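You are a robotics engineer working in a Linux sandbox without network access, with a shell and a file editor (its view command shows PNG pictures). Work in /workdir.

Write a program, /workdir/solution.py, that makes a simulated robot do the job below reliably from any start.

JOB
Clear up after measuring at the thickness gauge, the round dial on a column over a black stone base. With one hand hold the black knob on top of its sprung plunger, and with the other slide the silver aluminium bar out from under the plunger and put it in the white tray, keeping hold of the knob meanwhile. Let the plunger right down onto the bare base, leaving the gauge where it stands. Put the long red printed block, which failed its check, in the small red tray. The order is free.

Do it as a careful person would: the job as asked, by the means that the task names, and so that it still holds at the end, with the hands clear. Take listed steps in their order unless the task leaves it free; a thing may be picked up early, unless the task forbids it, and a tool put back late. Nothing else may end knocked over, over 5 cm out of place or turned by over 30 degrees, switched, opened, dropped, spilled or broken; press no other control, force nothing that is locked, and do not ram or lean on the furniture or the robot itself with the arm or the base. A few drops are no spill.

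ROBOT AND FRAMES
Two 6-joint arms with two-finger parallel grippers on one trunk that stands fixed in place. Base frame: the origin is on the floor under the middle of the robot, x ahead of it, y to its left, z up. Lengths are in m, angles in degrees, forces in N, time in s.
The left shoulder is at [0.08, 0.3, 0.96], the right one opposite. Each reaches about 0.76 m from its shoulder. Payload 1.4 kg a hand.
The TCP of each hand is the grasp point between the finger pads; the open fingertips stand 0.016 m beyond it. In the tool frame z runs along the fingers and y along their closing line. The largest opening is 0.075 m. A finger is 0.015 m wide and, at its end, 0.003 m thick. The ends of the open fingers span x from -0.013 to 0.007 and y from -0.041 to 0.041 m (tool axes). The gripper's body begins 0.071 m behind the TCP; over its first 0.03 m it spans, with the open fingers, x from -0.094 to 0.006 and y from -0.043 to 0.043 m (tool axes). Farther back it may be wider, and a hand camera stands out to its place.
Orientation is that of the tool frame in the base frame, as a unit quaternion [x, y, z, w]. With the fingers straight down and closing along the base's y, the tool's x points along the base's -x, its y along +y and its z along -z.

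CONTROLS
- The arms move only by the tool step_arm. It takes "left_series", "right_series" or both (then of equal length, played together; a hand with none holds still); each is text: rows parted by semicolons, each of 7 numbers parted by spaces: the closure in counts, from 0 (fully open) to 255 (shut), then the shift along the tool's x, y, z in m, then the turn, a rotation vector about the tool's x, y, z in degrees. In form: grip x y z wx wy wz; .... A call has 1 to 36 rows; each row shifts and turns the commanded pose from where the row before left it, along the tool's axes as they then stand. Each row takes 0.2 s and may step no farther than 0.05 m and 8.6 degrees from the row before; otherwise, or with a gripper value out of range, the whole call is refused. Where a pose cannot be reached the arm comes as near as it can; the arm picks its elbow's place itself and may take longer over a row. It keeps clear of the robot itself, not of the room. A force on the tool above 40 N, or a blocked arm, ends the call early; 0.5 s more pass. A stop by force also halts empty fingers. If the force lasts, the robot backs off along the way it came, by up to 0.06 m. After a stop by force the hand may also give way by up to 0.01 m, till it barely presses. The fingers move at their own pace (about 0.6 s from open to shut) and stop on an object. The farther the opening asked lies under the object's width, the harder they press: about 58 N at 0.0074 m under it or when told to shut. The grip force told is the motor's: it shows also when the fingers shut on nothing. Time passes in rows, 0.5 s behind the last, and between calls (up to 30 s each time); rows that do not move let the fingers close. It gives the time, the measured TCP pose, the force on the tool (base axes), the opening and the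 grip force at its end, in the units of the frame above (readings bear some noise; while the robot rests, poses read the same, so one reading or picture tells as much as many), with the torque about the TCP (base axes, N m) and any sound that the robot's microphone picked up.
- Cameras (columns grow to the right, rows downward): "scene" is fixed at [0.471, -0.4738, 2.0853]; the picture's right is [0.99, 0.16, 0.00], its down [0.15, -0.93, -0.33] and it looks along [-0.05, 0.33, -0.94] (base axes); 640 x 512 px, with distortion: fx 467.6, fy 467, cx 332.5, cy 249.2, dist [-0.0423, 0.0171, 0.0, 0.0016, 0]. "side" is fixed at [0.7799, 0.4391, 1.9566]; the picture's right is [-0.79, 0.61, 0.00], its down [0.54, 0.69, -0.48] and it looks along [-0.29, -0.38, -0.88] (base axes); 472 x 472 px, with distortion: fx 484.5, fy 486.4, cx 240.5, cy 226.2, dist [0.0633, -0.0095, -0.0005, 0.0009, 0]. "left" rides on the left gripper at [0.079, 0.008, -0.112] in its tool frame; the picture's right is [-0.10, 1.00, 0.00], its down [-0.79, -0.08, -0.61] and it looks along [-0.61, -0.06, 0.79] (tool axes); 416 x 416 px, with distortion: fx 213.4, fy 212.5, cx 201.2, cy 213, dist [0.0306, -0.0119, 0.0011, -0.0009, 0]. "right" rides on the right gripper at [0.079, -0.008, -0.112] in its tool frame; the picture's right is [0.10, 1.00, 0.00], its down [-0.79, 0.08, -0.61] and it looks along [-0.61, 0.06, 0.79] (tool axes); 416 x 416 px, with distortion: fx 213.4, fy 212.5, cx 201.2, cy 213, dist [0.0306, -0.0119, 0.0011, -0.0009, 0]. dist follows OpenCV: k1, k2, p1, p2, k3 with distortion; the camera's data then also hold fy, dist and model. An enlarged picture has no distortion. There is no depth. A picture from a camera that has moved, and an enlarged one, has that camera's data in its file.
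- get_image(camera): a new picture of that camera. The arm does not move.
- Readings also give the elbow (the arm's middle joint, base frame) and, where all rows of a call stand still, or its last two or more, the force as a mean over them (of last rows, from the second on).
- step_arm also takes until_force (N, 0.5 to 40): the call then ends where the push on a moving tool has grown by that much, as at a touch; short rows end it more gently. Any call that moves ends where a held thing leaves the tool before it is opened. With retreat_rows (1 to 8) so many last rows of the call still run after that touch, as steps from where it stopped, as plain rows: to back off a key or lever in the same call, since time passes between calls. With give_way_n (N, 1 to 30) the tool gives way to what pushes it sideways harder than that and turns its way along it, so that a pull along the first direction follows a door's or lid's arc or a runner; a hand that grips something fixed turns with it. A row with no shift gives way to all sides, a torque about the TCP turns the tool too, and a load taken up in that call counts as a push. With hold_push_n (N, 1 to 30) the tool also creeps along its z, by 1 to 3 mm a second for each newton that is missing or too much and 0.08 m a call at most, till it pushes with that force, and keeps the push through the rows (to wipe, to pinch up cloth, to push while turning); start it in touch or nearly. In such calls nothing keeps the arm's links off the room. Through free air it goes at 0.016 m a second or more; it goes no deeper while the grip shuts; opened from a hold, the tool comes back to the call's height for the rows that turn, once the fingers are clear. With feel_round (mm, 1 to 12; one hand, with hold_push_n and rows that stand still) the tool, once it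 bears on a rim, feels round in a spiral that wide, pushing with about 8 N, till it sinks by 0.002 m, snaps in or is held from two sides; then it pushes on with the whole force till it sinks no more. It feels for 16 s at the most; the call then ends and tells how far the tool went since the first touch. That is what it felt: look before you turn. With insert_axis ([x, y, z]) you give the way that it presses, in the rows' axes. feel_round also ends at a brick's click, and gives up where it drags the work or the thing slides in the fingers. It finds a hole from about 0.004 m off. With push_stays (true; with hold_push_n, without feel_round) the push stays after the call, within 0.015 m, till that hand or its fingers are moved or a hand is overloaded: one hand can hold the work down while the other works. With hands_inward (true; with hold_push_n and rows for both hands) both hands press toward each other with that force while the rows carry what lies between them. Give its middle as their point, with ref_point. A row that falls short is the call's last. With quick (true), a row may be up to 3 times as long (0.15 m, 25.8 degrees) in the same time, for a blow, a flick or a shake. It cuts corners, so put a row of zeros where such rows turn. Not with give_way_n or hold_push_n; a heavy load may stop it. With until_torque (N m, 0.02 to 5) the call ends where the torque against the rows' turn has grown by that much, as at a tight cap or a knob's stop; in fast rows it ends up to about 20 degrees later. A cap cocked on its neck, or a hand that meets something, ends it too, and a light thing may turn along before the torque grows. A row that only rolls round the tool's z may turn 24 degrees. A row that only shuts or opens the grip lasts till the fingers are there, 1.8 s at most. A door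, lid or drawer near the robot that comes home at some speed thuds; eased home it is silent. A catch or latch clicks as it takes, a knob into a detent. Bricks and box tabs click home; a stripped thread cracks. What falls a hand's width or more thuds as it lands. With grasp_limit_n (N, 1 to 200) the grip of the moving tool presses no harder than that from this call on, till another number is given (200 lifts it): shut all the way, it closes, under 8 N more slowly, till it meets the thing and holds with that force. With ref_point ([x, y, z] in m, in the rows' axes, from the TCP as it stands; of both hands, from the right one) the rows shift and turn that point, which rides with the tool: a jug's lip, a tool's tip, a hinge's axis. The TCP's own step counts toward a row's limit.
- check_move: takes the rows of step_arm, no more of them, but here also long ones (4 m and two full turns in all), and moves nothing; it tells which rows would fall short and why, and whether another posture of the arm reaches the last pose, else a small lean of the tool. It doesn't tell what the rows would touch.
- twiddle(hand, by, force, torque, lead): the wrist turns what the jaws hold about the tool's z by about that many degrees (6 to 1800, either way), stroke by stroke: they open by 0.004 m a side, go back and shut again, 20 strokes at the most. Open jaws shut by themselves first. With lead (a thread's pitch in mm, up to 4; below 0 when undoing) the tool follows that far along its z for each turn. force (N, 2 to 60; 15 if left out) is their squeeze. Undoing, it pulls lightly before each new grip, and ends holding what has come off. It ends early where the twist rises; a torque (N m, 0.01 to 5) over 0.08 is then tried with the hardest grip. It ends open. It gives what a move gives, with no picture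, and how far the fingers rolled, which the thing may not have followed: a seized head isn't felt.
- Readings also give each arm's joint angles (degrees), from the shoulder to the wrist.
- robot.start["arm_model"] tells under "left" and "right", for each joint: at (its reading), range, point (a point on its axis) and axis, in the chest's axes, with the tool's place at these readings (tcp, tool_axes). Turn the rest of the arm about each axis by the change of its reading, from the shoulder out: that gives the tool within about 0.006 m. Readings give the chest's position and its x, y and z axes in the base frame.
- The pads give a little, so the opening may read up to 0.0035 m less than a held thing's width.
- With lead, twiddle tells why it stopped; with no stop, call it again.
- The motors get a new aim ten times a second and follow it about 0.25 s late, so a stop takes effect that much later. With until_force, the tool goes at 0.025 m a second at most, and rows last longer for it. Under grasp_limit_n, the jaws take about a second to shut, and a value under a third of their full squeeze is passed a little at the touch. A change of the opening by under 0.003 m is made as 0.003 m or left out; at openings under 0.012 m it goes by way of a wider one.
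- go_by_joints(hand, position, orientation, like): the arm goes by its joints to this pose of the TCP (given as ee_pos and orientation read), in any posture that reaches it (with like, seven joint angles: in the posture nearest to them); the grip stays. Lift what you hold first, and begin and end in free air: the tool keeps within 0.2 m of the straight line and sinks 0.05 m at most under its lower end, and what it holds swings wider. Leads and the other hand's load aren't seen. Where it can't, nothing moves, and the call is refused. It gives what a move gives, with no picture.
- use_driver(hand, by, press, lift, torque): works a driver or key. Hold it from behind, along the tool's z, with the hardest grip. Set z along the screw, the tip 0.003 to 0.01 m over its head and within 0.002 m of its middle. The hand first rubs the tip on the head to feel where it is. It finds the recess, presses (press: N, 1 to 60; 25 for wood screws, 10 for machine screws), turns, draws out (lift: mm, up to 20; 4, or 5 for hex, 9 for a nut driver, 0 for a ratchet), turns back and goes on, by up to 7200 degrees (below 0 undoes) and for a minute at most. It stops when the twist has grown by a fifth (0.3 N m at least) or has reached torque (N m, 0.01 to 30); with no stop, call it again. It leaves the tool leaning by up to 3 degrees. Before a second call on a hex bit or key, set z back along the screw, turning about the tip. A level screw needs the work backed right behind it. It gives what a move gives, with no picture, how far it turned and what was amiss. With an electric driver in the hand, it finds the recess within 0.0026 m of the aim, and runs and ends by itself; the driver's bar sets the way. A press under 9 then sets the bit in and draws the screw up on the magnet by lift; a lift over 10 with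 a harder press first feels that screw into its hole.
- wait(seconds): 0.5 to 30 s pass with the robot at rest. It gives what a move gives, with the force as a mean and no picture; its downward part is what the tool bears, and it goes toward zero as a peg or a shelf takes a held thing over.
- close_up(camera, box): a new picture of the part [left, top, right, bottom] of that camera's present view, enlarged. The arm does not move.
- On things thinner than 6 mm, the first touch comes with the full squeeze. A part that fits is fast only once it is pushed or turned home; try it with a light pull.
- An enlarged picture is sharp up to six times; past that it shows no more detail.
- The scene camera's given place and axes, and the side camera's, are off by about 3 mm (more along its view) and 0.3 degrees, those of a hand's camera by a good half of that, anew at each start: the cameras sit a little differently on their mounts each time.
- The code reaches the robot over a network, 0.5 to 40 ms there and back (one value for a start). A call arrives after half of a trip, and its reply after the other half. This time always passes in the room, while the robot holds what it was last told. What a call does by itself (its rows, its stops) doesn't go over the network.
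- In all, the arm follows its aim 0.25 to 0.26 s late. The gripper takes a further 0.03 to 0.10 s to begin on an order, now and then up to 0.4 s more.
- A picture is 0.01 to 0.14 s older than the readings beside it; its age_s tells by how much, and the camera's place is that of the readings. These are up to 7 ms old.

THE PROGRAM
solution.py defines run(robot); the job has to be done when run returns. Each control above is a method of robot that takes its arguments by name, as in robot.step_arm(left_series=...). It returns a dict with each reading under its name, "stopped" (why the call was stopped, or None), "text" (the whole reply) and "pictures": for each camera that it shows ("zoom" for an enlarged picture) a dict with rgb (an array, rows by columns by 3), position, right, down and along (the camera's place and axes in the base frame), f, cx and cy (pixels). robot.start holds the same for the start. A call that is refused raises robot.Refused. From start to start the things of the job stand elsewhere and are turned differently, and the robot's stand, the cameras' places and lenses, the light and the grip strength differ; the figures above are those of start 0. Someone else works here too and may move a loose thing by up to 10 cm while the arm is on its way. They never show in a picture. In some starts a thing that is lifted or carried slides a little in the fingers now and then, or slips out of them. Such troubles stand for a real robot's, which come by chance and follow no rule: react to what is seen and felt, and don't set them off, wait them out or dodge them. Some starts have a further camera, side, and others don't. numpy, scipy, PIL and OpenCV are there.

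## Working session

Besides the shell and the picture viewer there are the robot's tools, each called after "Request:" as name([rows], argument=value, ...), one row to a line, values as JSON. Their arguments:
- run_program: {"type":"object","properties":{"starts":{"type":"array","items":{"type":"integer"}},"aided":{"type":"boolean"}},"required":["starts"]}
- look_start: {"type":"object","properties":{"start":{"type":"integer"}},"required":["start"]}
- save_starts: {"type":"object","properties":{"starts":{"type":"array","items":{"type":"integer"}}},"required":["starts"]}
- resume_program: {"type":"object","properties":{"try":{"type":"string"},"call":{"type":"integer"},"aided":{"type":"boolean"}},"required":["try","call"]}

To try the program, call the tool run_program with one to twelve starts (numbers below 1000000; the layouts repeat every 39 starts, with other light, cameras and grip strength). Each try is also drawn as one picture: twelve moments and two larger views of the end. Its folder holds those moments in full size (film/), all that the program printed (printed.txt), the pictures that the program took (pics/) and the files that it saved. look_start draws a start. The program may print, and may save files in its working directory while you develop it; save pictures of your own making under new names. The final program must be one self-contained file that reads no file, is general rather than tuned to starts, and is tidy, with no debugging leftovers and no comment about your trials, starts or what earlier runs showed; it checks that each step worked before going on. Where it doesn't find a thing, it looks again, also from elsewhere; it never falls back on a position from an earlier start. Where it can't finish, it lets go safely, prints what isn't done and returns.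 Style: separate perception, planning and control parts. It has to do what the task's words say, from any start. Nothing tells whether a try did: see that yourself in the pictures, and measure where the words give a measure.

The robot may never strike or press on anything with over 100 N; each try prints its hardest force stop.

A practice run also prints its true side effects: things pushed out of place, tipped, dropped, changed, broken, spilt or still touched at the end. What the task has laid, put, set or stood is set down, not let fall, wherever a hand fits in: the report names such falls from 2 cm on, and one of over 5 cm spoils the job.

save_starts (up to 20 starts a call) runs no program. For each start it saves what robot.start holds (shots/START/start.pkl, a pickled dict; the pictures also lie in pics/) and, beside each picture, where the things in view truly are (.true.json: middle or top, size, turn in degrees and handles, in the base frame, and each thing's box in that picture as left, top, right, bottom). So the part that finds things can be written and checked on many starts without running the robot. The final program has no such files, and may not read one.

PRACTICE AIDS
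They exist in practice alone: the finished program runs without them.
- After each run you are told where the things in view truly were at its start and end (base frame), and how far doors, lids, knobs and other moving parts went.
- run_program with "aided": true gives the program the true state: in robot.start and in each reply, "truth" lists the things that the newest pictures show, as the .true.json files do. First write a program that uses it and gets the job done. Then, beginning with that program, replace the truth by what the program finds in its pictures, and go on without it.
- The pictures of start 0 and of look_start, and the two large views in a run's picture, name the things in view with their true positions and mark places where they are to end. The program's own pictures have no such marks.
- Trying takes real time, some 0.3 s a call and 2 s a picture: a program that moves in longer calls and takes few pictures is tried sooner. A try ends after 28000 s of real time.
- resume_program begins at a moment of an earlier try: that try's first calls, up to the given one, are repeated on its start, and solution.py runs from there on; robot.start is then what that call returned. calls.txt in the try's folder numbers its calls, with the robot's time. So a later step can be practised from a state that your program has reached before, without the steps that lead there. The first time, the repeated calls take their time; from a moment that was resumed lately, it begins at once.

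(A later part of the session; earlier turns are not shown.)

Request:
run_program(starts=[8], aided=true)

```text
start 8: the program ran to its end; ended at 62 s after 104 calls; force stops 0; side effects: none; picture: runs/006_start8/film.png
truly, at the start (base frame, m): thickness gauge lifting knob middle [0.497, 0.03, 1.087], slid to 0.0195 (shut 0.0, open 0.04); profile offcut middle [0.502, 0.04, 0.91], turned -90.0 degrees; flake tray middle [0.586, 0.23, 0.88], turned -61.0 degrees; rough printed block middle [0.529, -0.163, 0.872], turned 106.0 degrees; red parts tray middle [0.586, -0.379, 0.873], turned -69.0 degrees; thickness gauge middle [0.53, 0.03, 0.975], turned -90.0 degrees; thickness gauge zero button middle [0.48, 0.03, 1.003], slid to -0.0 (shut 0.0, open 0.003); assembly bench prints drawer middle [0.646, -0.42, 0.745], slid to 0.0 (shut 0.0, open 0.33); assembly bench fittings drawer middle [0.646, 0.13, 0.745], slid to 0.0 (shut 0.0, open 0.33); thickness gauge power switch middle [0.56, 0.03, 1.037], turned to -12.0 degrees (shut -12.0, open 12.0); printed gear middle [0.76, 0.32, 0.869], turned -90.0 degrees; ribbon roll middle [0.78, -0.29, 0.881], turned -90.0 degrees; battery cell middle [0.765, -0.41, 0.869], turned -90.0 degrees; ribbon roll middle [0.78, -0.2, 0.881], turned -90.0 degrees; printed knob middle [0.75, -0.12, 0.871], turned -90.0 degrees; printed housing middle [0.78, 0.41, 0.869], turned -90.0 degrees
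truly, at the end (base frame, m): thickness gauge lifting knob middle [0.497, 0.03, 1.087], slid to 0.0195 (shut 0.0, open 0.04); profile offcut middle [0.502, 0.04, 0.91], turned -90.0 degrees; flake tray middle [0.586, 0.23, 0.88], turned -61.0 degrees; rough printed block middle [0.529, -0.163, 0.872], turned 106.0 degrees; red parts tray middle [0.586, -0.379, 0.873], turned -69.0 degrees; thickness gauge zero button middle [0.48, 0.03, 1.003], slid to -0.0 (shut 0.0, open 0.003); thickness gauge middle [0.53, 0.03, 0.975], turned -90.0 degrees; thickness gauge power switch middle [0.56, 0.03, 1.037], turned to -12.0 degrees (shut -12.0, open 12.0); assembly bench prints drawer middle [0.646, -0.42, 0.745], slid to 0.0 (shut 0.0, open 0.33); assembly bench fittings drawer middle [0.646, 0.13, 0.745], slid to 0.0 (shut 0.0, open 0.33); printed gear middle [0.76, 0.32, 0.869], turned -90.0 degrees
truly, parts that move: thickness gauge lifting knob slides from 0 (shut) to 40 (open) mm: 19.5 at the start, 19.5 to 19.5 on the way, 19.5 at the end; thickness gauge zero button slides from 0 (shut) to 3 (open) mm: -0 at the start, -0 to -0 on the way, -0 at the end; assembly bench prints drawer slides from 0 (shut) to 330 (open) mm: 0 at the start, 0 to 0 on the way, 0 at the end; assembly bench fittings drawer slides from 0 (shut) to 330 (open) mm: 0 at the start, 0 to 0 on the way, 0 at the end; thickness gauge power switch turns from -12 (shut) to 12 (open) degrees: -12 at the start, -12 to -12 on the way, -12 at the end; second printed roller bearing slides from 0 (shut) to 6 (open) mm: 0 at the start, 0 to 0 on the way, 0 at the end; first printed roller bearing slides from 0 (shut) to 6 (open) mm: 0 at the start, 0 to 0 on the way, 0 at the end; third printed roller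 bearing slides from 0 (shut) to 6 (open) mm: 0 at the start, 0 to 0 on the way, 0 at the end
```

```bash
cd /workdir; ls -la . dev dev/src runs; wc -l dev/src/*; cat dev/src/10_geometry.py
```

```text
.:
total 68
drwxr-xr-x  8 agent agent  4096 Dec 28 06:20 .
drwxr-xr-x 22 root  root   4096 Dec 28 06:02 ..
drwxr-xr-x  3 agent agent  4096 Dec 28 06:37 dev
drwxr-xr-x  2 agent agent  4096 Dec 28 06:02 pics
drwxr-xr-x  9 agent agent  4096 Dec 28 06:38 runs
drwxr-xr-x 41 agent agent  4096 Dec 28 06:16 shots
-rw-r--r--  1 agent agent 33720 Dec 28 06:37 solution.py
drwxr-xr-x  3 agent agent  4096 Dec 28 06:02 start0
drwxr-xr-x  2 agent agent  4096 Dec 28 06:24 view

dev:
total 64
drwxr-xr-x 3 agent agent 4096 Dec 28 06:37 .
drwxr-xr-x 8 agent agent 4096 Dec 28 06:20 ..
-rw-r--r-- 1 agent agent 3959 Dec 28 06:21 base.py
-rw-r--r-- 1 agent agent 2066 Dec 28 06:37 cal1.py
-rw-r--r-- 1 agent agent 2712 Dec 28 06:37 cal2.py
-rw-r--r-- 1 agent agent 2229 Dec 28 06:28 dbg.py
-rw-r--r-- 1 agent agent 1877 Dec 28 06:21 e1.py
-rw-r--r-- 1 agent agent 3976 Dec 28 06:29 e2.py
-rw-r--r-- 1 agent agent 3191 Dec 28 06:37 e3.py
-rw-r--r-- 1 agent agent 1116 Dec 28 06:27 g1.py
-rw-r--r-- 1 agent agent 1468 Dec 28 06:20 kin0.py
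-rw-r--r-- 1 agent agent  543 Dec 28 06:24 mont.py
-rw-r--r-- 1 agent agent 1245 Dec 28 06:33 r1.py
drwxr-xr-x 2 agent agent 4096 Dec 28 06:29 src
-rw-r--r-- 1 agent agent  613 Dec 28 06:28 t1.py
-rw-r--r-- 1 agent agent 2299 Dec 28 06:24 tri.py

dev/src:
total 48
drwxr-xr-x 2 agent agent  4096 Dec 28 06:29 .
drwxr-xr-x 3 agent agent  4096 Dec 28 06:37 ..
-rw-r--r-- 1 agent agent  9661 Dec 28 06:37 10_geometry.py
-rw-r--r-- 1 agent agent  5039 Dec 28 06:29 15_arm.py
-rw-r--r-- 1 agent agent 11727 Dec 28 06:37 20_picture.py
-rw-r--r-- 1 agent agent  4102 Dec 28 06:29 40_paths.py

runs:
total 36
drwxr-xr-x 9 agent agent 4096 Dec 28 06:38 .
drwxr-xr-x 8 agent agent 4096 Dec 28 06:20 ..
drwxr-xr-x 4 agent agent 4096 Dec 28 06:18 003_start4
drwxr-xr-x 4 agent agent 4096 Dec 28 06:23 004_start1
drwxr-xr-x 4 agent agent 4096 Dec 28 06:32 005_start0
drwxr-xr-x 4 agent agent 4096 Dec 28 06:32 005_start2
drwxr-xr-x 4 agent agent 4096 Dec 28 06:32 005_start36
drwxr-xr-x 4 agent agent 4096 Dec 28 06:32 005_start5
drwxr-xr-x 4 agent agent 4096 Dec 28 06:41 006_start8
  243 dev/src/10_geometry.py
  100 dev/src/15_arm.py
  222 dev/src/20_picture.py
   90 dev/src/40_paths.py
  655 total
import itertools

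import cv2
import numpy as np
from scipy.spatial.transform import Rotation

# ======================================================================================
# Geometry: poses, solids and the shapes of the things
# ======================================================================================

BENCH = 0.86                       # height of the bench top
X, Y, Z = np.eye(3)


def turn(axis, degrees):
    """Rotation matrix about a unit axis."""
    return cv2.Rodrigues(np.radians(degrees) * np.asarray(axis, float))[0]


def pose(rotation=np.eye(3), place=(0, 0, 0)):
    T = np.eye(4)
    T[:3, :3], T[:3, 3] = rotation, place
    return T


def standing(x, y, yaw, z=BENCH):
    return pose(turn(Z, yaw), (x, y, z))


def inverse(T):
    return pose(T[:3, :3].T, -T[:3, :3].T @ T[:3, 3])


def apply(T, points):
    return np.asarray(points) @ T[:3, :3].T + T[:3, 3]


def shifted(T, shift):
    return pose(T[:3, :3], T[:3, 3] + shift)


def yaw_of(T):
    return np.degrees(np.arctan2(T[1, 0], T[0, 0]))


def difference(A, B):
    """The shift (m) and the rotation vector (degrees) that lead from A to B, in base axes."""
    spin = Rotation.from_matrix(B[:3, :3] @ A[:3, :3].T).as_rotvec()
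    return B[:3, 3] - A[:3, 3], np.degrees(spin)


def apart(A, B):
    shift, spin = difference(A, B)
    return np.linalg.norm(shift), np.linalg.norm(spin)


def moved(T, shift, spin):
    return pose(turn(spin, 1) @ T[:3, :3], T[:3, 3] + shift)


def between(A, B, share):
    shift, spin = difference(A, B)
    return moved(A, share * shift, share * spin)


def along_line(a, b, spacing):
    """Evenly spread points on a line, each with the line's direction."""
    a, b = np.asarray(a, float), np.asarray(b, float)
    length = np.linalg.norm(b - a)
    count = max(1, int(length / spacing))
    points = a + np.outer((np.arange(count) + 0.5) / count, b - a)
    return np.hstack([points, np.tile((b - a) / length, (count, 1))])


def along_outline(half_x, half_y, radius, z, spacing):
    """Points and directions round a level rectangle with rounded corners (or a circle)."""
    samples = []
    cx, cy = half_x - radius, half_y - radius
    centres = np.array([(cx, cy, z), (-cx, cy, z), (-cx, -cy, z), (cx, -cy, z)])
    count = max(1, int(radius * np.pi / 2 / spacing))
    for k in range(4):
        angle = (k + (np.arange(count) + 0.5) / count) * np.pi / 2
        out = np.stack([np.cos(angle), np.sin(angle), 0 * angle], 1)
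        samples.append(np.hstack([centres[k] + radius * out, np.cross(Z, out)]))
        side = radius * turn(Z, 90 * (k + 1))[:, 0]
        a, b = centres[k] + side, centres[(k + 1) % 4] + side
        if np.linalg.norm(b - a) > spacing:
            samples.append(along_line(a, b, spacing))
    return np.vstack(samples)


class Box:
    """A box, given by its extents in the frame of its thing."""

    def __init__(self, x, y, z, drawn=True):
        extent = np.array([x, y, z], float)
        self.frame = pose(place=extent.mean(1))
        self.half = (extent[:, 1] - extent[:, 0]) / 2
        self.drawn = drawn

    def corners(self):
        return apply(self.frame, self.half * list(itertools.product((-1, 1), repeat=3)))

    def excess(self, p):
        return np.abs(p) - self.half

    def distance(self, points):
        over = self.excess(apply(inverse(self.frame), points))
        return np.linalg.norm(np.maximum(over, 0), axis=1) + np.minimum(over.max(1), 0)

    def passage(self, eye, rays, half):
        """Where rays from the eye enter and leave, as shares of their length."""
        a, b = (-half - eye) / rays, (half - eye) / rays
        return np.minimum(a, b).max(1), np.maximum(a, b).min(1)

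    def hides(self, eye, points):
        to_own = inverse(self.frame)
        eye = apply(to_own, eye)
        rays = apply(to_own, points) - eye + 1e-9
        enter, leave = self.passage(eye, rays, np.maximum(self.half - 0.0003, 0.0002))
        return (enter < leave) & (enter < 1) & (leave > 0)

    def own_edges(self, eye, spacing):
        lines = []
        for axis in range(3):
            for signs in itertools.product((-1, 1), repeat=2):
                middle = np.insert(signs, axis, 0) * self.half
                reach = np.eye(3)[axis] * max(self.half[axis] - 0.0015, 0.0005)
                lines.append(along_line(middle - reach, middle + reach, spacing))
        return np.vstack(lines)

    def edges(self, eye, spacing):
        own = self.own_edges(apply(inverse(self.frame), eye), spacing)
        return np.hstack([apply(self.frame, own[:, :3]), own[:, 3:] @ self.frame[:3, :3].T])


class Cylinder(Box):
    """A cylinder, upright unless it is given another rotation."""

    def __init__(self, centre, radius, length, rotation=np.eye(3)):
        self.frame = pose(rotation, centre)
        self.half = np.array([radius, radius, length / 2])
        self.drawn = True

    def excess(self, p):
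        return np.stack([np.hypot(p[:, 0], p[:, 1]), np.abs(p[:, 2])], 1) - self.half[1:]

    def passage(self, eye, rays, half):
        enter, leave = super().passage(eye, rays, half)
        a, b = (rays[:, :2] ** 2).sum(1), rays[:, :2] @ eye[:2]
        root = np.sqrt(np.maximum(b * b - a * (eye[:2] @ eye[:2] - half[0] ** 2), 0))
        return np.maximum(enter, (-b - root) / a), np.minimum(leave, (-b + root) / a)

    def own_edges(self, eye, spacing):
        radius, _, end = self.half
        lines = [along_outline(radius, radius, radius, z, spacing) for z in (-end, end)]
        away = np.hypot(eye[0], eye[1])
        if away > radius:
            for sign in (-1, 1):
                angle = np.arctan2(eye[1], eye[0]) + sign * np.arccos(radius / away)
                at = radius * np.array([np.cos(angle), np.sin(angle), 0])
                lines.append(along_line(at - end * Z, at + end * Z, spacing))
        return np.vstack(lines)


class Thing:
    """Solids and further visible outlines, with a pose whose origin is the middle of the foot."""

    def __init__(self, name, size, solids, outlines=()):
        self.name, self.size = name, np.array(size)
        self.solids, self.outlines = solids, outlines
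        self.pose = None

    def at(self, T):
        other = Thing(self.name, self.size, self.solids, self.outlines)
        other.pose = T
        return other

    @property
    def middle(self):
        return apply(self.pose, self.size[2] / 2 * Z)

    def corners(self):
        return apply(self.pose, np.vstack([solid.corners() for solid in self.solids]))

    def distance(self, points):
        own = apply(inverse(self.pose), points)
        return np.min([solid.distance(own) for solid in self.solids], axis=0)

    def hides(self, eye, points):
        to_own = inverse(self.pose)
        eye, own = apply(to_own, eye), apply(to_own, points)
        return np.any([solid.hides(eye, own) for solid in self.solids], axis=0)

    def edges(self, eye, spacing):
        """Points on all edges that could show from the eye, and the edges' directions there."""
        eye = apply(inverse(self.pose), eye)
        own = np.vstack([solid.edges(eye, spacing) for solid in self.solids if solid.drawn]
                        + [along_outline(*outline, spacing) for outline in self.outlines])
        return apply(self.pose, own[:, :3]), own[:, 3:] @ self.pose[:3, :3].T


def tray(name, length, width, height, rounding):
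    a, b = length / 2, width / 2
    inner_a, inner_b = a - TRAY_WALL, b - TRAY_WALL
    solids = [Box((-inner_a, inner_a), (-inner_b, inner_b), (0, TRAY_FLOOR), False)]
    for sign in (-1, 1):
        solids += [Box(sorted((sign * a, sign * inner_a)), (rounding / 2 - b, b - rounding / 2), (0, height), False),
                   Box((rounding / 2 - a, a - rounding / 2), sorted((sign * b, sign * inner_b)), (0, height), False)]
    inner = (inner_a, inner_b, rounding - TRAY_WALL)
    outlines = [(a, b, rounding, height), (*inner, height), (a, b, rounding, 0), (*inner, TRAY_FLOOR)]
    return Thing(name, (length, width, height), solids, outlines)


# The gauge's x points from the dial's face to the column. Its plunger is a thing of its
# own, with the origin under the foot.
STONE = 0.04                       # height of the gauge's base
PLUNGER_X = -0.033
KNOB_HEIGHT = 0.2045               # of the knob's middle over the plunger's foot
KNOB_WIDTH = 0.022
PLUNGER_TRAVEL = 0.04
GAUGE = Thing("gauge", (0.16, 0.11, 0.23), [
    Box((-0.08, 0.08), (-0.055, 0.055), (0, STONE)),
    Cylinder((0.056, 0, 0.135), 0.009, 0.19),                             # column
    Box((-0.021, 0.07), (-0.013, 0.013), (0.152, 0.1715)),                # arm
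    Box((0.014, 0.046), (-0.011, 0.011), (0.17, 0.184), False),           # power switch
    Cylinder((-0.034, 0, 0.16), 0.0382, 0.026, turn(Y, 90)),              # dial
    Box((-0.0476, -0.047), (-0.025, 0.025), (0.157, 0.179)),              # display
    Box((-0.053, -0.047), (-0.009, 0.009), (0.137, 0.149), False)])       # zero button
PLUNGER = Thing("plunger", (KNOB_WIDTH, KNOB_WIDTH, 0.214), [
    Cylinder((0, 0, 0.0015), 0.004, 0.003),
    Cylinder((0, 0, 0.1), 0.0023, 0.192),
    Cylinder((0, 0, KNOB_HEIGHT), 0.0109, 0.018)])
BAR = Thing("bar", (0.12, 0.02, 0.02), [
    Box((-0.06, 0.06), (-0.01, 0.01), (0, 0.02)),
    Box((-0.0595, 0.0595), (-0.003, 0.003), (0, 0.02)),                   # the slots' edges
    Box((-0.0595, 0.0595), (-0.01, 0.01), (0.007, 0.013))])
BLOCK = Thing("block", (0.07, 0.04, 0.025), [Box((-0.035, 0.035), (-0.02, 0.02), (0, 0.025))])
TRAY_WALL, TRAY_FLOOR = 0.002, 0.003
WHITE_TRAY = tray("white tray", 0.13, 0.11, 0.04, 0.01)
RED_TRAY = tray("red tray", 0.08, 0.056, 0.026, 0.006)
```

```bash
cd /workdir; cat dev/src/15_arm.py dev/src/20_picture.py
```

```text
# ======================================================================================
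# Geometry: the arms
# ======================================================================================

JOINT_LOW = np.array([-148, -88, 2, -88, 2, -118.0])
JOINT_HIGH = np.array([173, 118, 175, 88, 178, 118.0])
UPPER_ARM, FOREARM, WRIST = np.array([0, 0, 0.264]), np.array([0.245, 0, 0.06]), np.array([0.074, 0, 0])
SHOULDER_OFFSET = 0.02
WRIST_TO_TCP = np.array([0.044, 0, 0.1663])
LEVEL_TOOL = np.array([[0, 0, 1.0], [0, 1, 0], [-1, 0, 0]])    # fingers ahead, camera below
OPEN = 0.075

# A finger's outline in the tool frame: x, z and its thickness there.
FINGER = 0.001 * np.array([(-13, 16, 3), (7, 16, 3), (8, 0, 5), (10, -20, 9), (12, -42, 13), (10, -70, 20),
                           (-40, -70, 20), (-90, -70, 12), (-88, -55, 10), (-64, -45, 9), (-44, -31, 7),
                           (-30, -19, 5), (-19, -3, 4)])
FINGER_RIM = np.vstack([np.linspace(a, b, int(np.hypot(*(b - a)[:2]) / 0.009) + 1, endpoint=False)
                        for a, b in zip(FINGER, np.roll(FINGER, -1, 0))])
# The rest of the hand as spheres in the tool frame: x, y, z and radius.
PALM = 0.001 * np.array([(x, y, -82, 12) for x in (-83, -50, -17) for y in (-40, -14, 14, 40)]
                        + [(-44, 0, z, 32) for z in (-112, -138, -166)] + [(-86, 0, -105, 17)])
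CAMERA_STALK = 0.001 * np.array([(x, 0, -123, 12) for x in (0, 20, 40, 60)]
                                + [(90, y, -123, 16) for y in (-9, 9)])


def tool_rotation(heading, pitch, roll=0.0):
    """Fingers pointing along a compass heading, pitched down from the level, and rolled."""
    return turn(Z, heading) @ turn(Y, pitch) @ turn(X, roll) @ LEVEL_TOOL


def finger_points(outline, opening, side):
    """The inner and outer face of one finger in the tool frame."""
    x, z, thickness = outline.T
    return np.vstack([np.stack([x, side * (opening / 2 + out * thickness), z], 1) for out in (0, 1)])


def hand_spheres(opening):
    fingers = np.vstack([finger_points(FINGER_RIM, opening, side) for side in (-1, 1)])
    return np.vstack([np.pad(fingers, ((0, 0), (0, 1))), PALM, CAMERA_STALK])


class Arm:
    """Kinematics of one arm; joint angles are the six moving ones, in degrees."""

    def __init__(self, side):
        self.mirror = -1 if side == "left" else 1
        self.root = np.array([0.06, -0.3 * self.mirror, 0.96])

    def links(self, q):
        """Shoulder, elbow, the wrist's two joints, the wrist motor's axis, and the tool's pose."""
        R = turn(Z, self.mirror * q[0])
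        shoulder = self.root + SHOULDER_OFFSET * R[:, 0]
        elbow = shoulder + R @ turn(Y, q[1]) @ UPPER_ARM
        bend = elbow + R @ turn(Y, q[1] + q[2] - 90) @ FOREARM
        R = R @ turn(Y, q[1] + q[2] + q[3] - 90)
        wrist = bend + R @ WRIST
        tool = R @ turn(Z, self.mirror * (90 - q[4])) @ turn(X, self.mirror * q[5]) @ LEVEL_TOOL
        return shoulder, elbow, bend, wrist, R[:, 2], pose(tool, wrist + tool @ WRIST_TO_TCP)

    def tool(self, q):
        return self.links(q)[-1]

    def joints(self, T):
        """The joint angles for a pose of the tool, or None where the arm is too short."""
        wrist = apply(T, -WRIST_TO_TCP) - self.root
        heading = np.degrees(np.arctan2(wrist[1], wrist[0]))
        N = turn(Z, -heading) @ T[:3, :3] @ LEVEL_TOOL.T
        pitch, swing = np.arctan2(-N[2, 0], N[0, 0]), np.arcsin(np.clip(N[1, 0], -1, 1))
        out = np.hypot(*wrist[:2]) - SHOULDER_OFFSET - WRIST[0] * np.cos(pitch)
        up = wrist[2] + WRIST[0] * np.sin(pitch)
        a, b = np.linalg.norm(UPPER_ARM), np.linalg.norm(FOREARM)
        cosine = (out * out + up * up - a * a - b * b) / (2 * a * b)
        if abs(cosine) > 1:
            return None
        fold = np.arccos(cosine)
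        lean = np.arctan2(out, up) - np.arctan2(b * np.sin(fold), a + b * cosine)
        elbow = fold + np.arctan2(FOREARM[2], FOREARM[0])
        q = np.degrees([0, lean, elbow, pitch - lean - elbow + np.pi / 2, np.pi / 2 - self.mirror * swing,
                        self.mirror * np.arctan2(-N[1, 2], N[1, 1])])
        q[0] = self.mirror * heading
        return q

    def link_spheres(self, q):
        """Spheres round the arm from the shoulder to the wrist."""
        shoulder, elbow, bend, wrist, motor, _ = self.links(q)
        centres = np.vstack([np.linspace(shoulder, elbow, 6), np.linspace(elbow, bend, 7)[1:],
                             (bend + wrist) / 2, wrist + 0.056 * motor])
        return np.hstack([centres, np.array([[0.045] * 4 + [0.055] * 4 + [0.042] * 4 + [0.042, 0.04]]).T])

    def spheres(self, q, hand):
        """Spheres round the whole arm; hand holds those of the hand, in the tool frame."""
        own = np.hstack([apply(self.tool(q), hand[:, :3]), hand[:, 3:]])
        return np.vstack([own, self.link_spheres(q)])


def joint_room(q):
    """Degrees left to the nearest end of a joint's range."""
    return -np.inf if q is None else min((q - JOINT_LOW).min(), (JOINT_HIGH - q).min())


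# ======================================================================================
# Perception: pictures, and fitting the shapes to the edges in them
# ======================================================================================

FAINT = 0.012                      # slope of log brightness per pixel that half counts as an edge


def sample(image, uv):
    """Bilinear values of an image at a two-dimensional array of pixel positions."""
    return cv2.remap(image, uv.astype(np.float32), None, cv2.INTER_LINEAR)


class Picture:
    """An undistorted picture with its camera."""

    def __init__(self, data):
        self.rgb = np.asarray(data["rgb"])
        self.eye = np.array(data["position"], float)
        self.axes = np.array([data["right"], data["down"], data["along"]], float)
        self.f = data["f"]
        self.centre = np.array([data["cx"], data["cy"]]) - 0.5
        self.size = np.array(self.rgb.shape[1::-1])
        self.covered = np.zeros(self.rgb.shape[:2], np.uint8)
        self._slopes, self._fields = None, {}

    def depth(self, points):
        return (points - self.eye) @ self.axes[2]

    def project(self, points):
        own = (points - self.eye) @ self.axes.T
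        return self.centre + self.f * own[..., :2] / np.maximum(own[..., 2:], 0.01)

    def on_level(self, uv, z):
        """The points at height z that show at these pixels."""
        uv = np.asarray(uv, float)
        rays = (uv - self.centre) / self.f @ self.axes[:2] + self.axes[2]
        return self.eye + rays * (z - self.eye[2]) / rays[..., 2:]

    def fill(self, mask, points, value=1):
        """Paints the convex hull of some points."""
        hull = cv2.convexHull(np.round(self.project(points)).astype(np.int32))
        cv2.fillConvexPoly(mask, hull, value)

    def shows(self, points, border=3):
        """Which points lie in the picture and are not covered by the robot."""
        uv = np.round(self.project(points)).astype(int)
        inside = (uv >= border).all(1) & (uv < self.size - border).all(1) & (self.depth(points) > 0.02)
        uv = np.clip(uv, 0, self.size - 1)
        return inside & (self.covered[uv[:, 1], uv[:, 0]] == 0)

    @property
    def slopes(self):
        """Slopes of each colour's log brightness along the columns and along the rows."""
        if self._slopes is None:
            level = cv2.GaussianBlur(np.log(self.rgb.astype(np.float32) + 25), (0, 0), 0.8)
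            self._slopes = [cv2.Sobel(level, -1, 1 - k, k, scale=0.125) for k in (0, 1)]
        return self._slopes

    def edge_field(self, blur):
        """Thinned edges as blurred vectors of doubled angle; plain texture averages out in it."""
        if not self._fields:
            gx, gy = self.slopes
            doubled = np.dstack([(gx * gx - gy * gy).mean(2), (2 * gx * gy).mean(2)])
            doubled = cv2.GaussianBlur(doubled, (0, 0), 0.7)
            power = np.linalg.norm(doubled, axis=2) + 1e-12
            angle = np.arctan2(doubled[..., 1], doubled[..., 0]) / 2
            grid = np.dstack(np.meshgrid(*map(np.arange, self.size)))
            across = np.dstack([np.cos(angle), np.sin(angle)])
            crest = (power >= sample(power, grid + across)) & (power >= sample(power, grid - across))
            self._fields[0] = doubled * (crest / (power + FAINT ** 2))[..., None]
        if blur not in self._fields:
            self._fields[blur] = cv2.GaussianBlur(self._fields[0], (0, 0), blur) * np.float32(2.5 * blur)
        return self._fields[blur]

    def edges_across(self, uv, normals, reach):
        """Offsets and strengths (0 to 1) of the edges that cross short lines along the normals."""
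        offsets = np.arange(-reach, reach + 0.1, 0.5)
        tangents = normals[:, ::-1] * (1, -1)
        line = uv[:, None] + offsets[:, None] * normals[:, None]
        gx, gy = (sum(sample(g, line + k * tangents[:, None]) for k in (-1.5, 0, 1.5)) / 3 for g in self.slopes)
        nx, ny = normals[:, 0, None, None], normals[:, 1, None, None]
        across = np.sqrt(((gx * nx + gy * ny) ** 2).mean(2))
        lengthwise = np.sqrt(((gx * ny - gy * nx) ** 2).mean(2))
        before, here, after = across[:, :-2], across[:, 1:-1], across[:, 2:]
        power = np.maximum(here - 1.5 * lengthwise[:, 1:-1], 0) ** 2
        strength = power / (power + FAINT ** 2) * ((here >= before) & (here > after))
        fine = 0.25 * (after - before) / np.maximum(2 * here - before - after, 1e-9)
        return offsets[1:-1] + np.clip(fine, -0.25, 0.25), strength


class Freedoms:
    """Ways in which some of the fitted things may move together. Each row of twists is a
    shift (m) and a rotation vector (degrees) about the pivot, as large as is to be expected."""

    def __init__(self, members, pivot, twists):
        self.members, self.pivot, self.twists = list(members), np.asarray(pivot), np.atleast_2d(twists)

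    def motion(self, amounts):
        twist = amounts @ self.twists
        rotation = turn(twist[3:], 1)
        return pose(rotation, self.pivot - rotation @ self.pivot + twist[:3])

    def velocities(self, points):
        return self.twists[:, :3] + np.cross(np.radians(self.twists[:, 3:]), (points - self.pivot)[:, None])


def sliding(members, pivot, spread, spread_yaw):
    """The freedoms of things that lie on a level surface."""
    return Freedoms(members, pivot, np.diag([spread, spread, 0, 0, 0, spread_yaw])[[0, 1, 5]])


def floating(members, pivot, spread, spread_turn):
    return Freedoms(members, pivot, np.diag([spread] * 3 + [spread_turn] * 3))


class Fit:
    """Moves things within their freedoms until their edges lie on those of a picture.
    Afterwards .things holds them as found, .seen how many points of each one's edges are in
    view, and .support which share of these the picture bears out."""

    def __init__(self, picture, things, freedoms, blockers=()):
        self.picture, self.start, self.freedoms, self.blockers = picture, things, freedoms, list(blockers)
        ends = np.cumsum([0] + [len(group.twists) for group in freedoms])
        self.slices = [slice(a, b) for a, b in zip(ends, ends[1:])]
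        self.amounts, self.certainty = np.zeros(ends[-1]), np.eye(ends[-1])
        self.things, self.score = things, 0.0
        self.support, self.seen = np.zeros(len(things)), np.zeros(len(things), int)

    def placed(self, amounts):
        poses = [thing.pose for thing in self.start]
        for group, part in zip(self.freedoms, self.slices):
            motion = group.motion(amounts[part])
            for k in group.members:
                poses[k] = motion @ poses[k]
        return [thing.at(T) for thing, T in zip(self.start, poses)]

    def linearised(self, amounts, spacing):
        """Visible edge points: pixel, normal, owner, and the pixel's change with each amount."""
        picture, things = self.picture, self.placed(amounts)
        parts = [thing.edges(picture.eye, spacing * max(picture.depth(thing.middle), 0.08) / picture.f)
                 for thing in things]
        points, directions = (np.vstack(column) for column in zip(*parts))
        owner = np.repeat(np.arange(len(things)), [len(part[0]) for part in parts])
        uv = picture.project(points)
        tangents = (picture.project(points + 1e-4 * directions) - uv) * (picture.depth(points) / picture.f)[:, None]
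        length = np.linalg.norm(tangents, axis=1)
        keep = picture.shows(points) & (length > 0.25e-4)
        for thing in things + self.blockers:
            keep[keep] = ~thing.hides(picture.eye, points[keep])
        points, uv, owner = points[keep], uv[keep], owner[keep]
        normals = (tangents[keep] / length[keep, None])[:, ::-1] * (1, -1)
        change = np.zeros((len(uv), 2, len(amounts)))
        for group, part in zip(self.freedoms, self.slices):
            own = np.isin(owner, group.members)
            nudged = picture.project(points[own, None] + 0.01 * group.velocities(points[own]))
            change[own, :, part] = (nudged - uv[own, None]).transpose(0, 2, 1) / 0.01
        return uv, normals, owner, change

    def guesses(self, count):
        """The best few amounts from a random search that narrows over ever sharper edges."""
        uv, normals, _, change = self.linearised(self.amounts, 7)
        if len(uv) < 10:
            return []
        random = np.random.default_rng(0)
        pick = random.permutation(len(uv))[:220]
        uv, normals, change = uv[pick], normals[pick], change[pick]
        doubled = np.stack([normals[:, 0] ** 2 - normals[:, 1] ** 2, 2 * normals[:, 0] * normals[:, 1]], 1)
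        across = np.einsum("ni,nik->nk", normals, change)
        stiffness, ways = np.linalg.eigh(across.T @ across / len(uv))
        pixels = np.sqrt(np.maximum(stiffness, 1e-9))
        flat = change.reshape(-1, len(self.amounts)).T.astype(np.float32)

        def rate(amounts, blur):
            at = uv.astype(np.float32) + (amounts.astype(np.float32) @ flat).reshape(len(amounts), -1, 2)
            value = np.einsum("mni,ni->m", sample(self.picture.edge_field(blur), at), doubled) / len(uv)
            return value - 0.004 * (amounts ** 2).sum(1)

        def best(amounts, blur, most):
            order = amounts[np.argsort(-rate(amounts, blur))[:1500]]
            kept = []
            while len(order) and len(kept) < most:
                kept.append(order[0])
                order = order[np.linalg.norm((order - order[0]) @ ways * pixels, axis=1) > blur]
            return np.array(kept)

        blurs = [blur for blur in (8, 5, 3, 2, 1.5) if blur <= max(pixels.max() / 2, 2)]
        kept = best(1.3 * random.standard_normal((8000, len(self.amounts))), blurs[0], 80)
        for blur, most in zip(np.repeat(blurs, 2), itertools.chain((60, 40, 30), itertools.repeat(20))):
            steps = random.standard_normal((4000, len(self.amounts))) * np.minimum(0.6 * blur / pixels, 0.6)
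            kept = best(np.vstack([kept, kept[np.arange(4000) % len(kept)] + steps @ ways.T]), blur, most)
        return kept[:count]

    def refined(self, amounts, widths):
        """A copy whose edges are drawn onto the picture's, counting those within a narrowing width."""
        result = Fit(self.picture, self.start, self.freedoms, self.blockers)
        for width in widths:
            uv, normals, owner, change = self.linearised(amounts, 4)
            if len(uv) < 10:
                return result
            offsets, strength = self.picture.edges_across(uv, normals, np.ceil(3 * width + 1))
            across = np.einsum("ni,nik->nk", normals, change)
            step = np.zeros(len(amounts))
            for _ in range(4):
                near = strength * np.exp(-0.5 * ((offsets - (across @ step)[:, None]) / width) ** 2)
                total = near.sum(1)
                aim = (near * offsets).sum(1) / (total + 1e-9)
                weighted = across.T * (total / (total + 0.25)) * 0.1 / width ** 2
                certainty = weighted @ across + np.eye(len(step))
                step = np.linalg.solve(certainty, weighted @ aim - amounts)
            amounts = amounts + step
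        found = near.max(1)
        result.amounts, result.certainty, result.things = amounts, certainty, self.placed(amounts)
        result.seen = np.bincount(owner, minlength=len(self.start))
        result.support = np.bincount(owner, found, len(self.start)) / np.maximum(result.seen, 1)
        result.score = found.sum() / (len(found) + 10) - 0.003 * amounts @ amounts
        return result

    def solved(self, tries=5):
        results = [self.refined(guess, (3, 2, 1.3)) for guess in [self.amounts, *self.guesses(tries)]]
        return self.refined(max(results, key=lambda result: result.score).amounts, (1.3, 1.0, 1.0))
```

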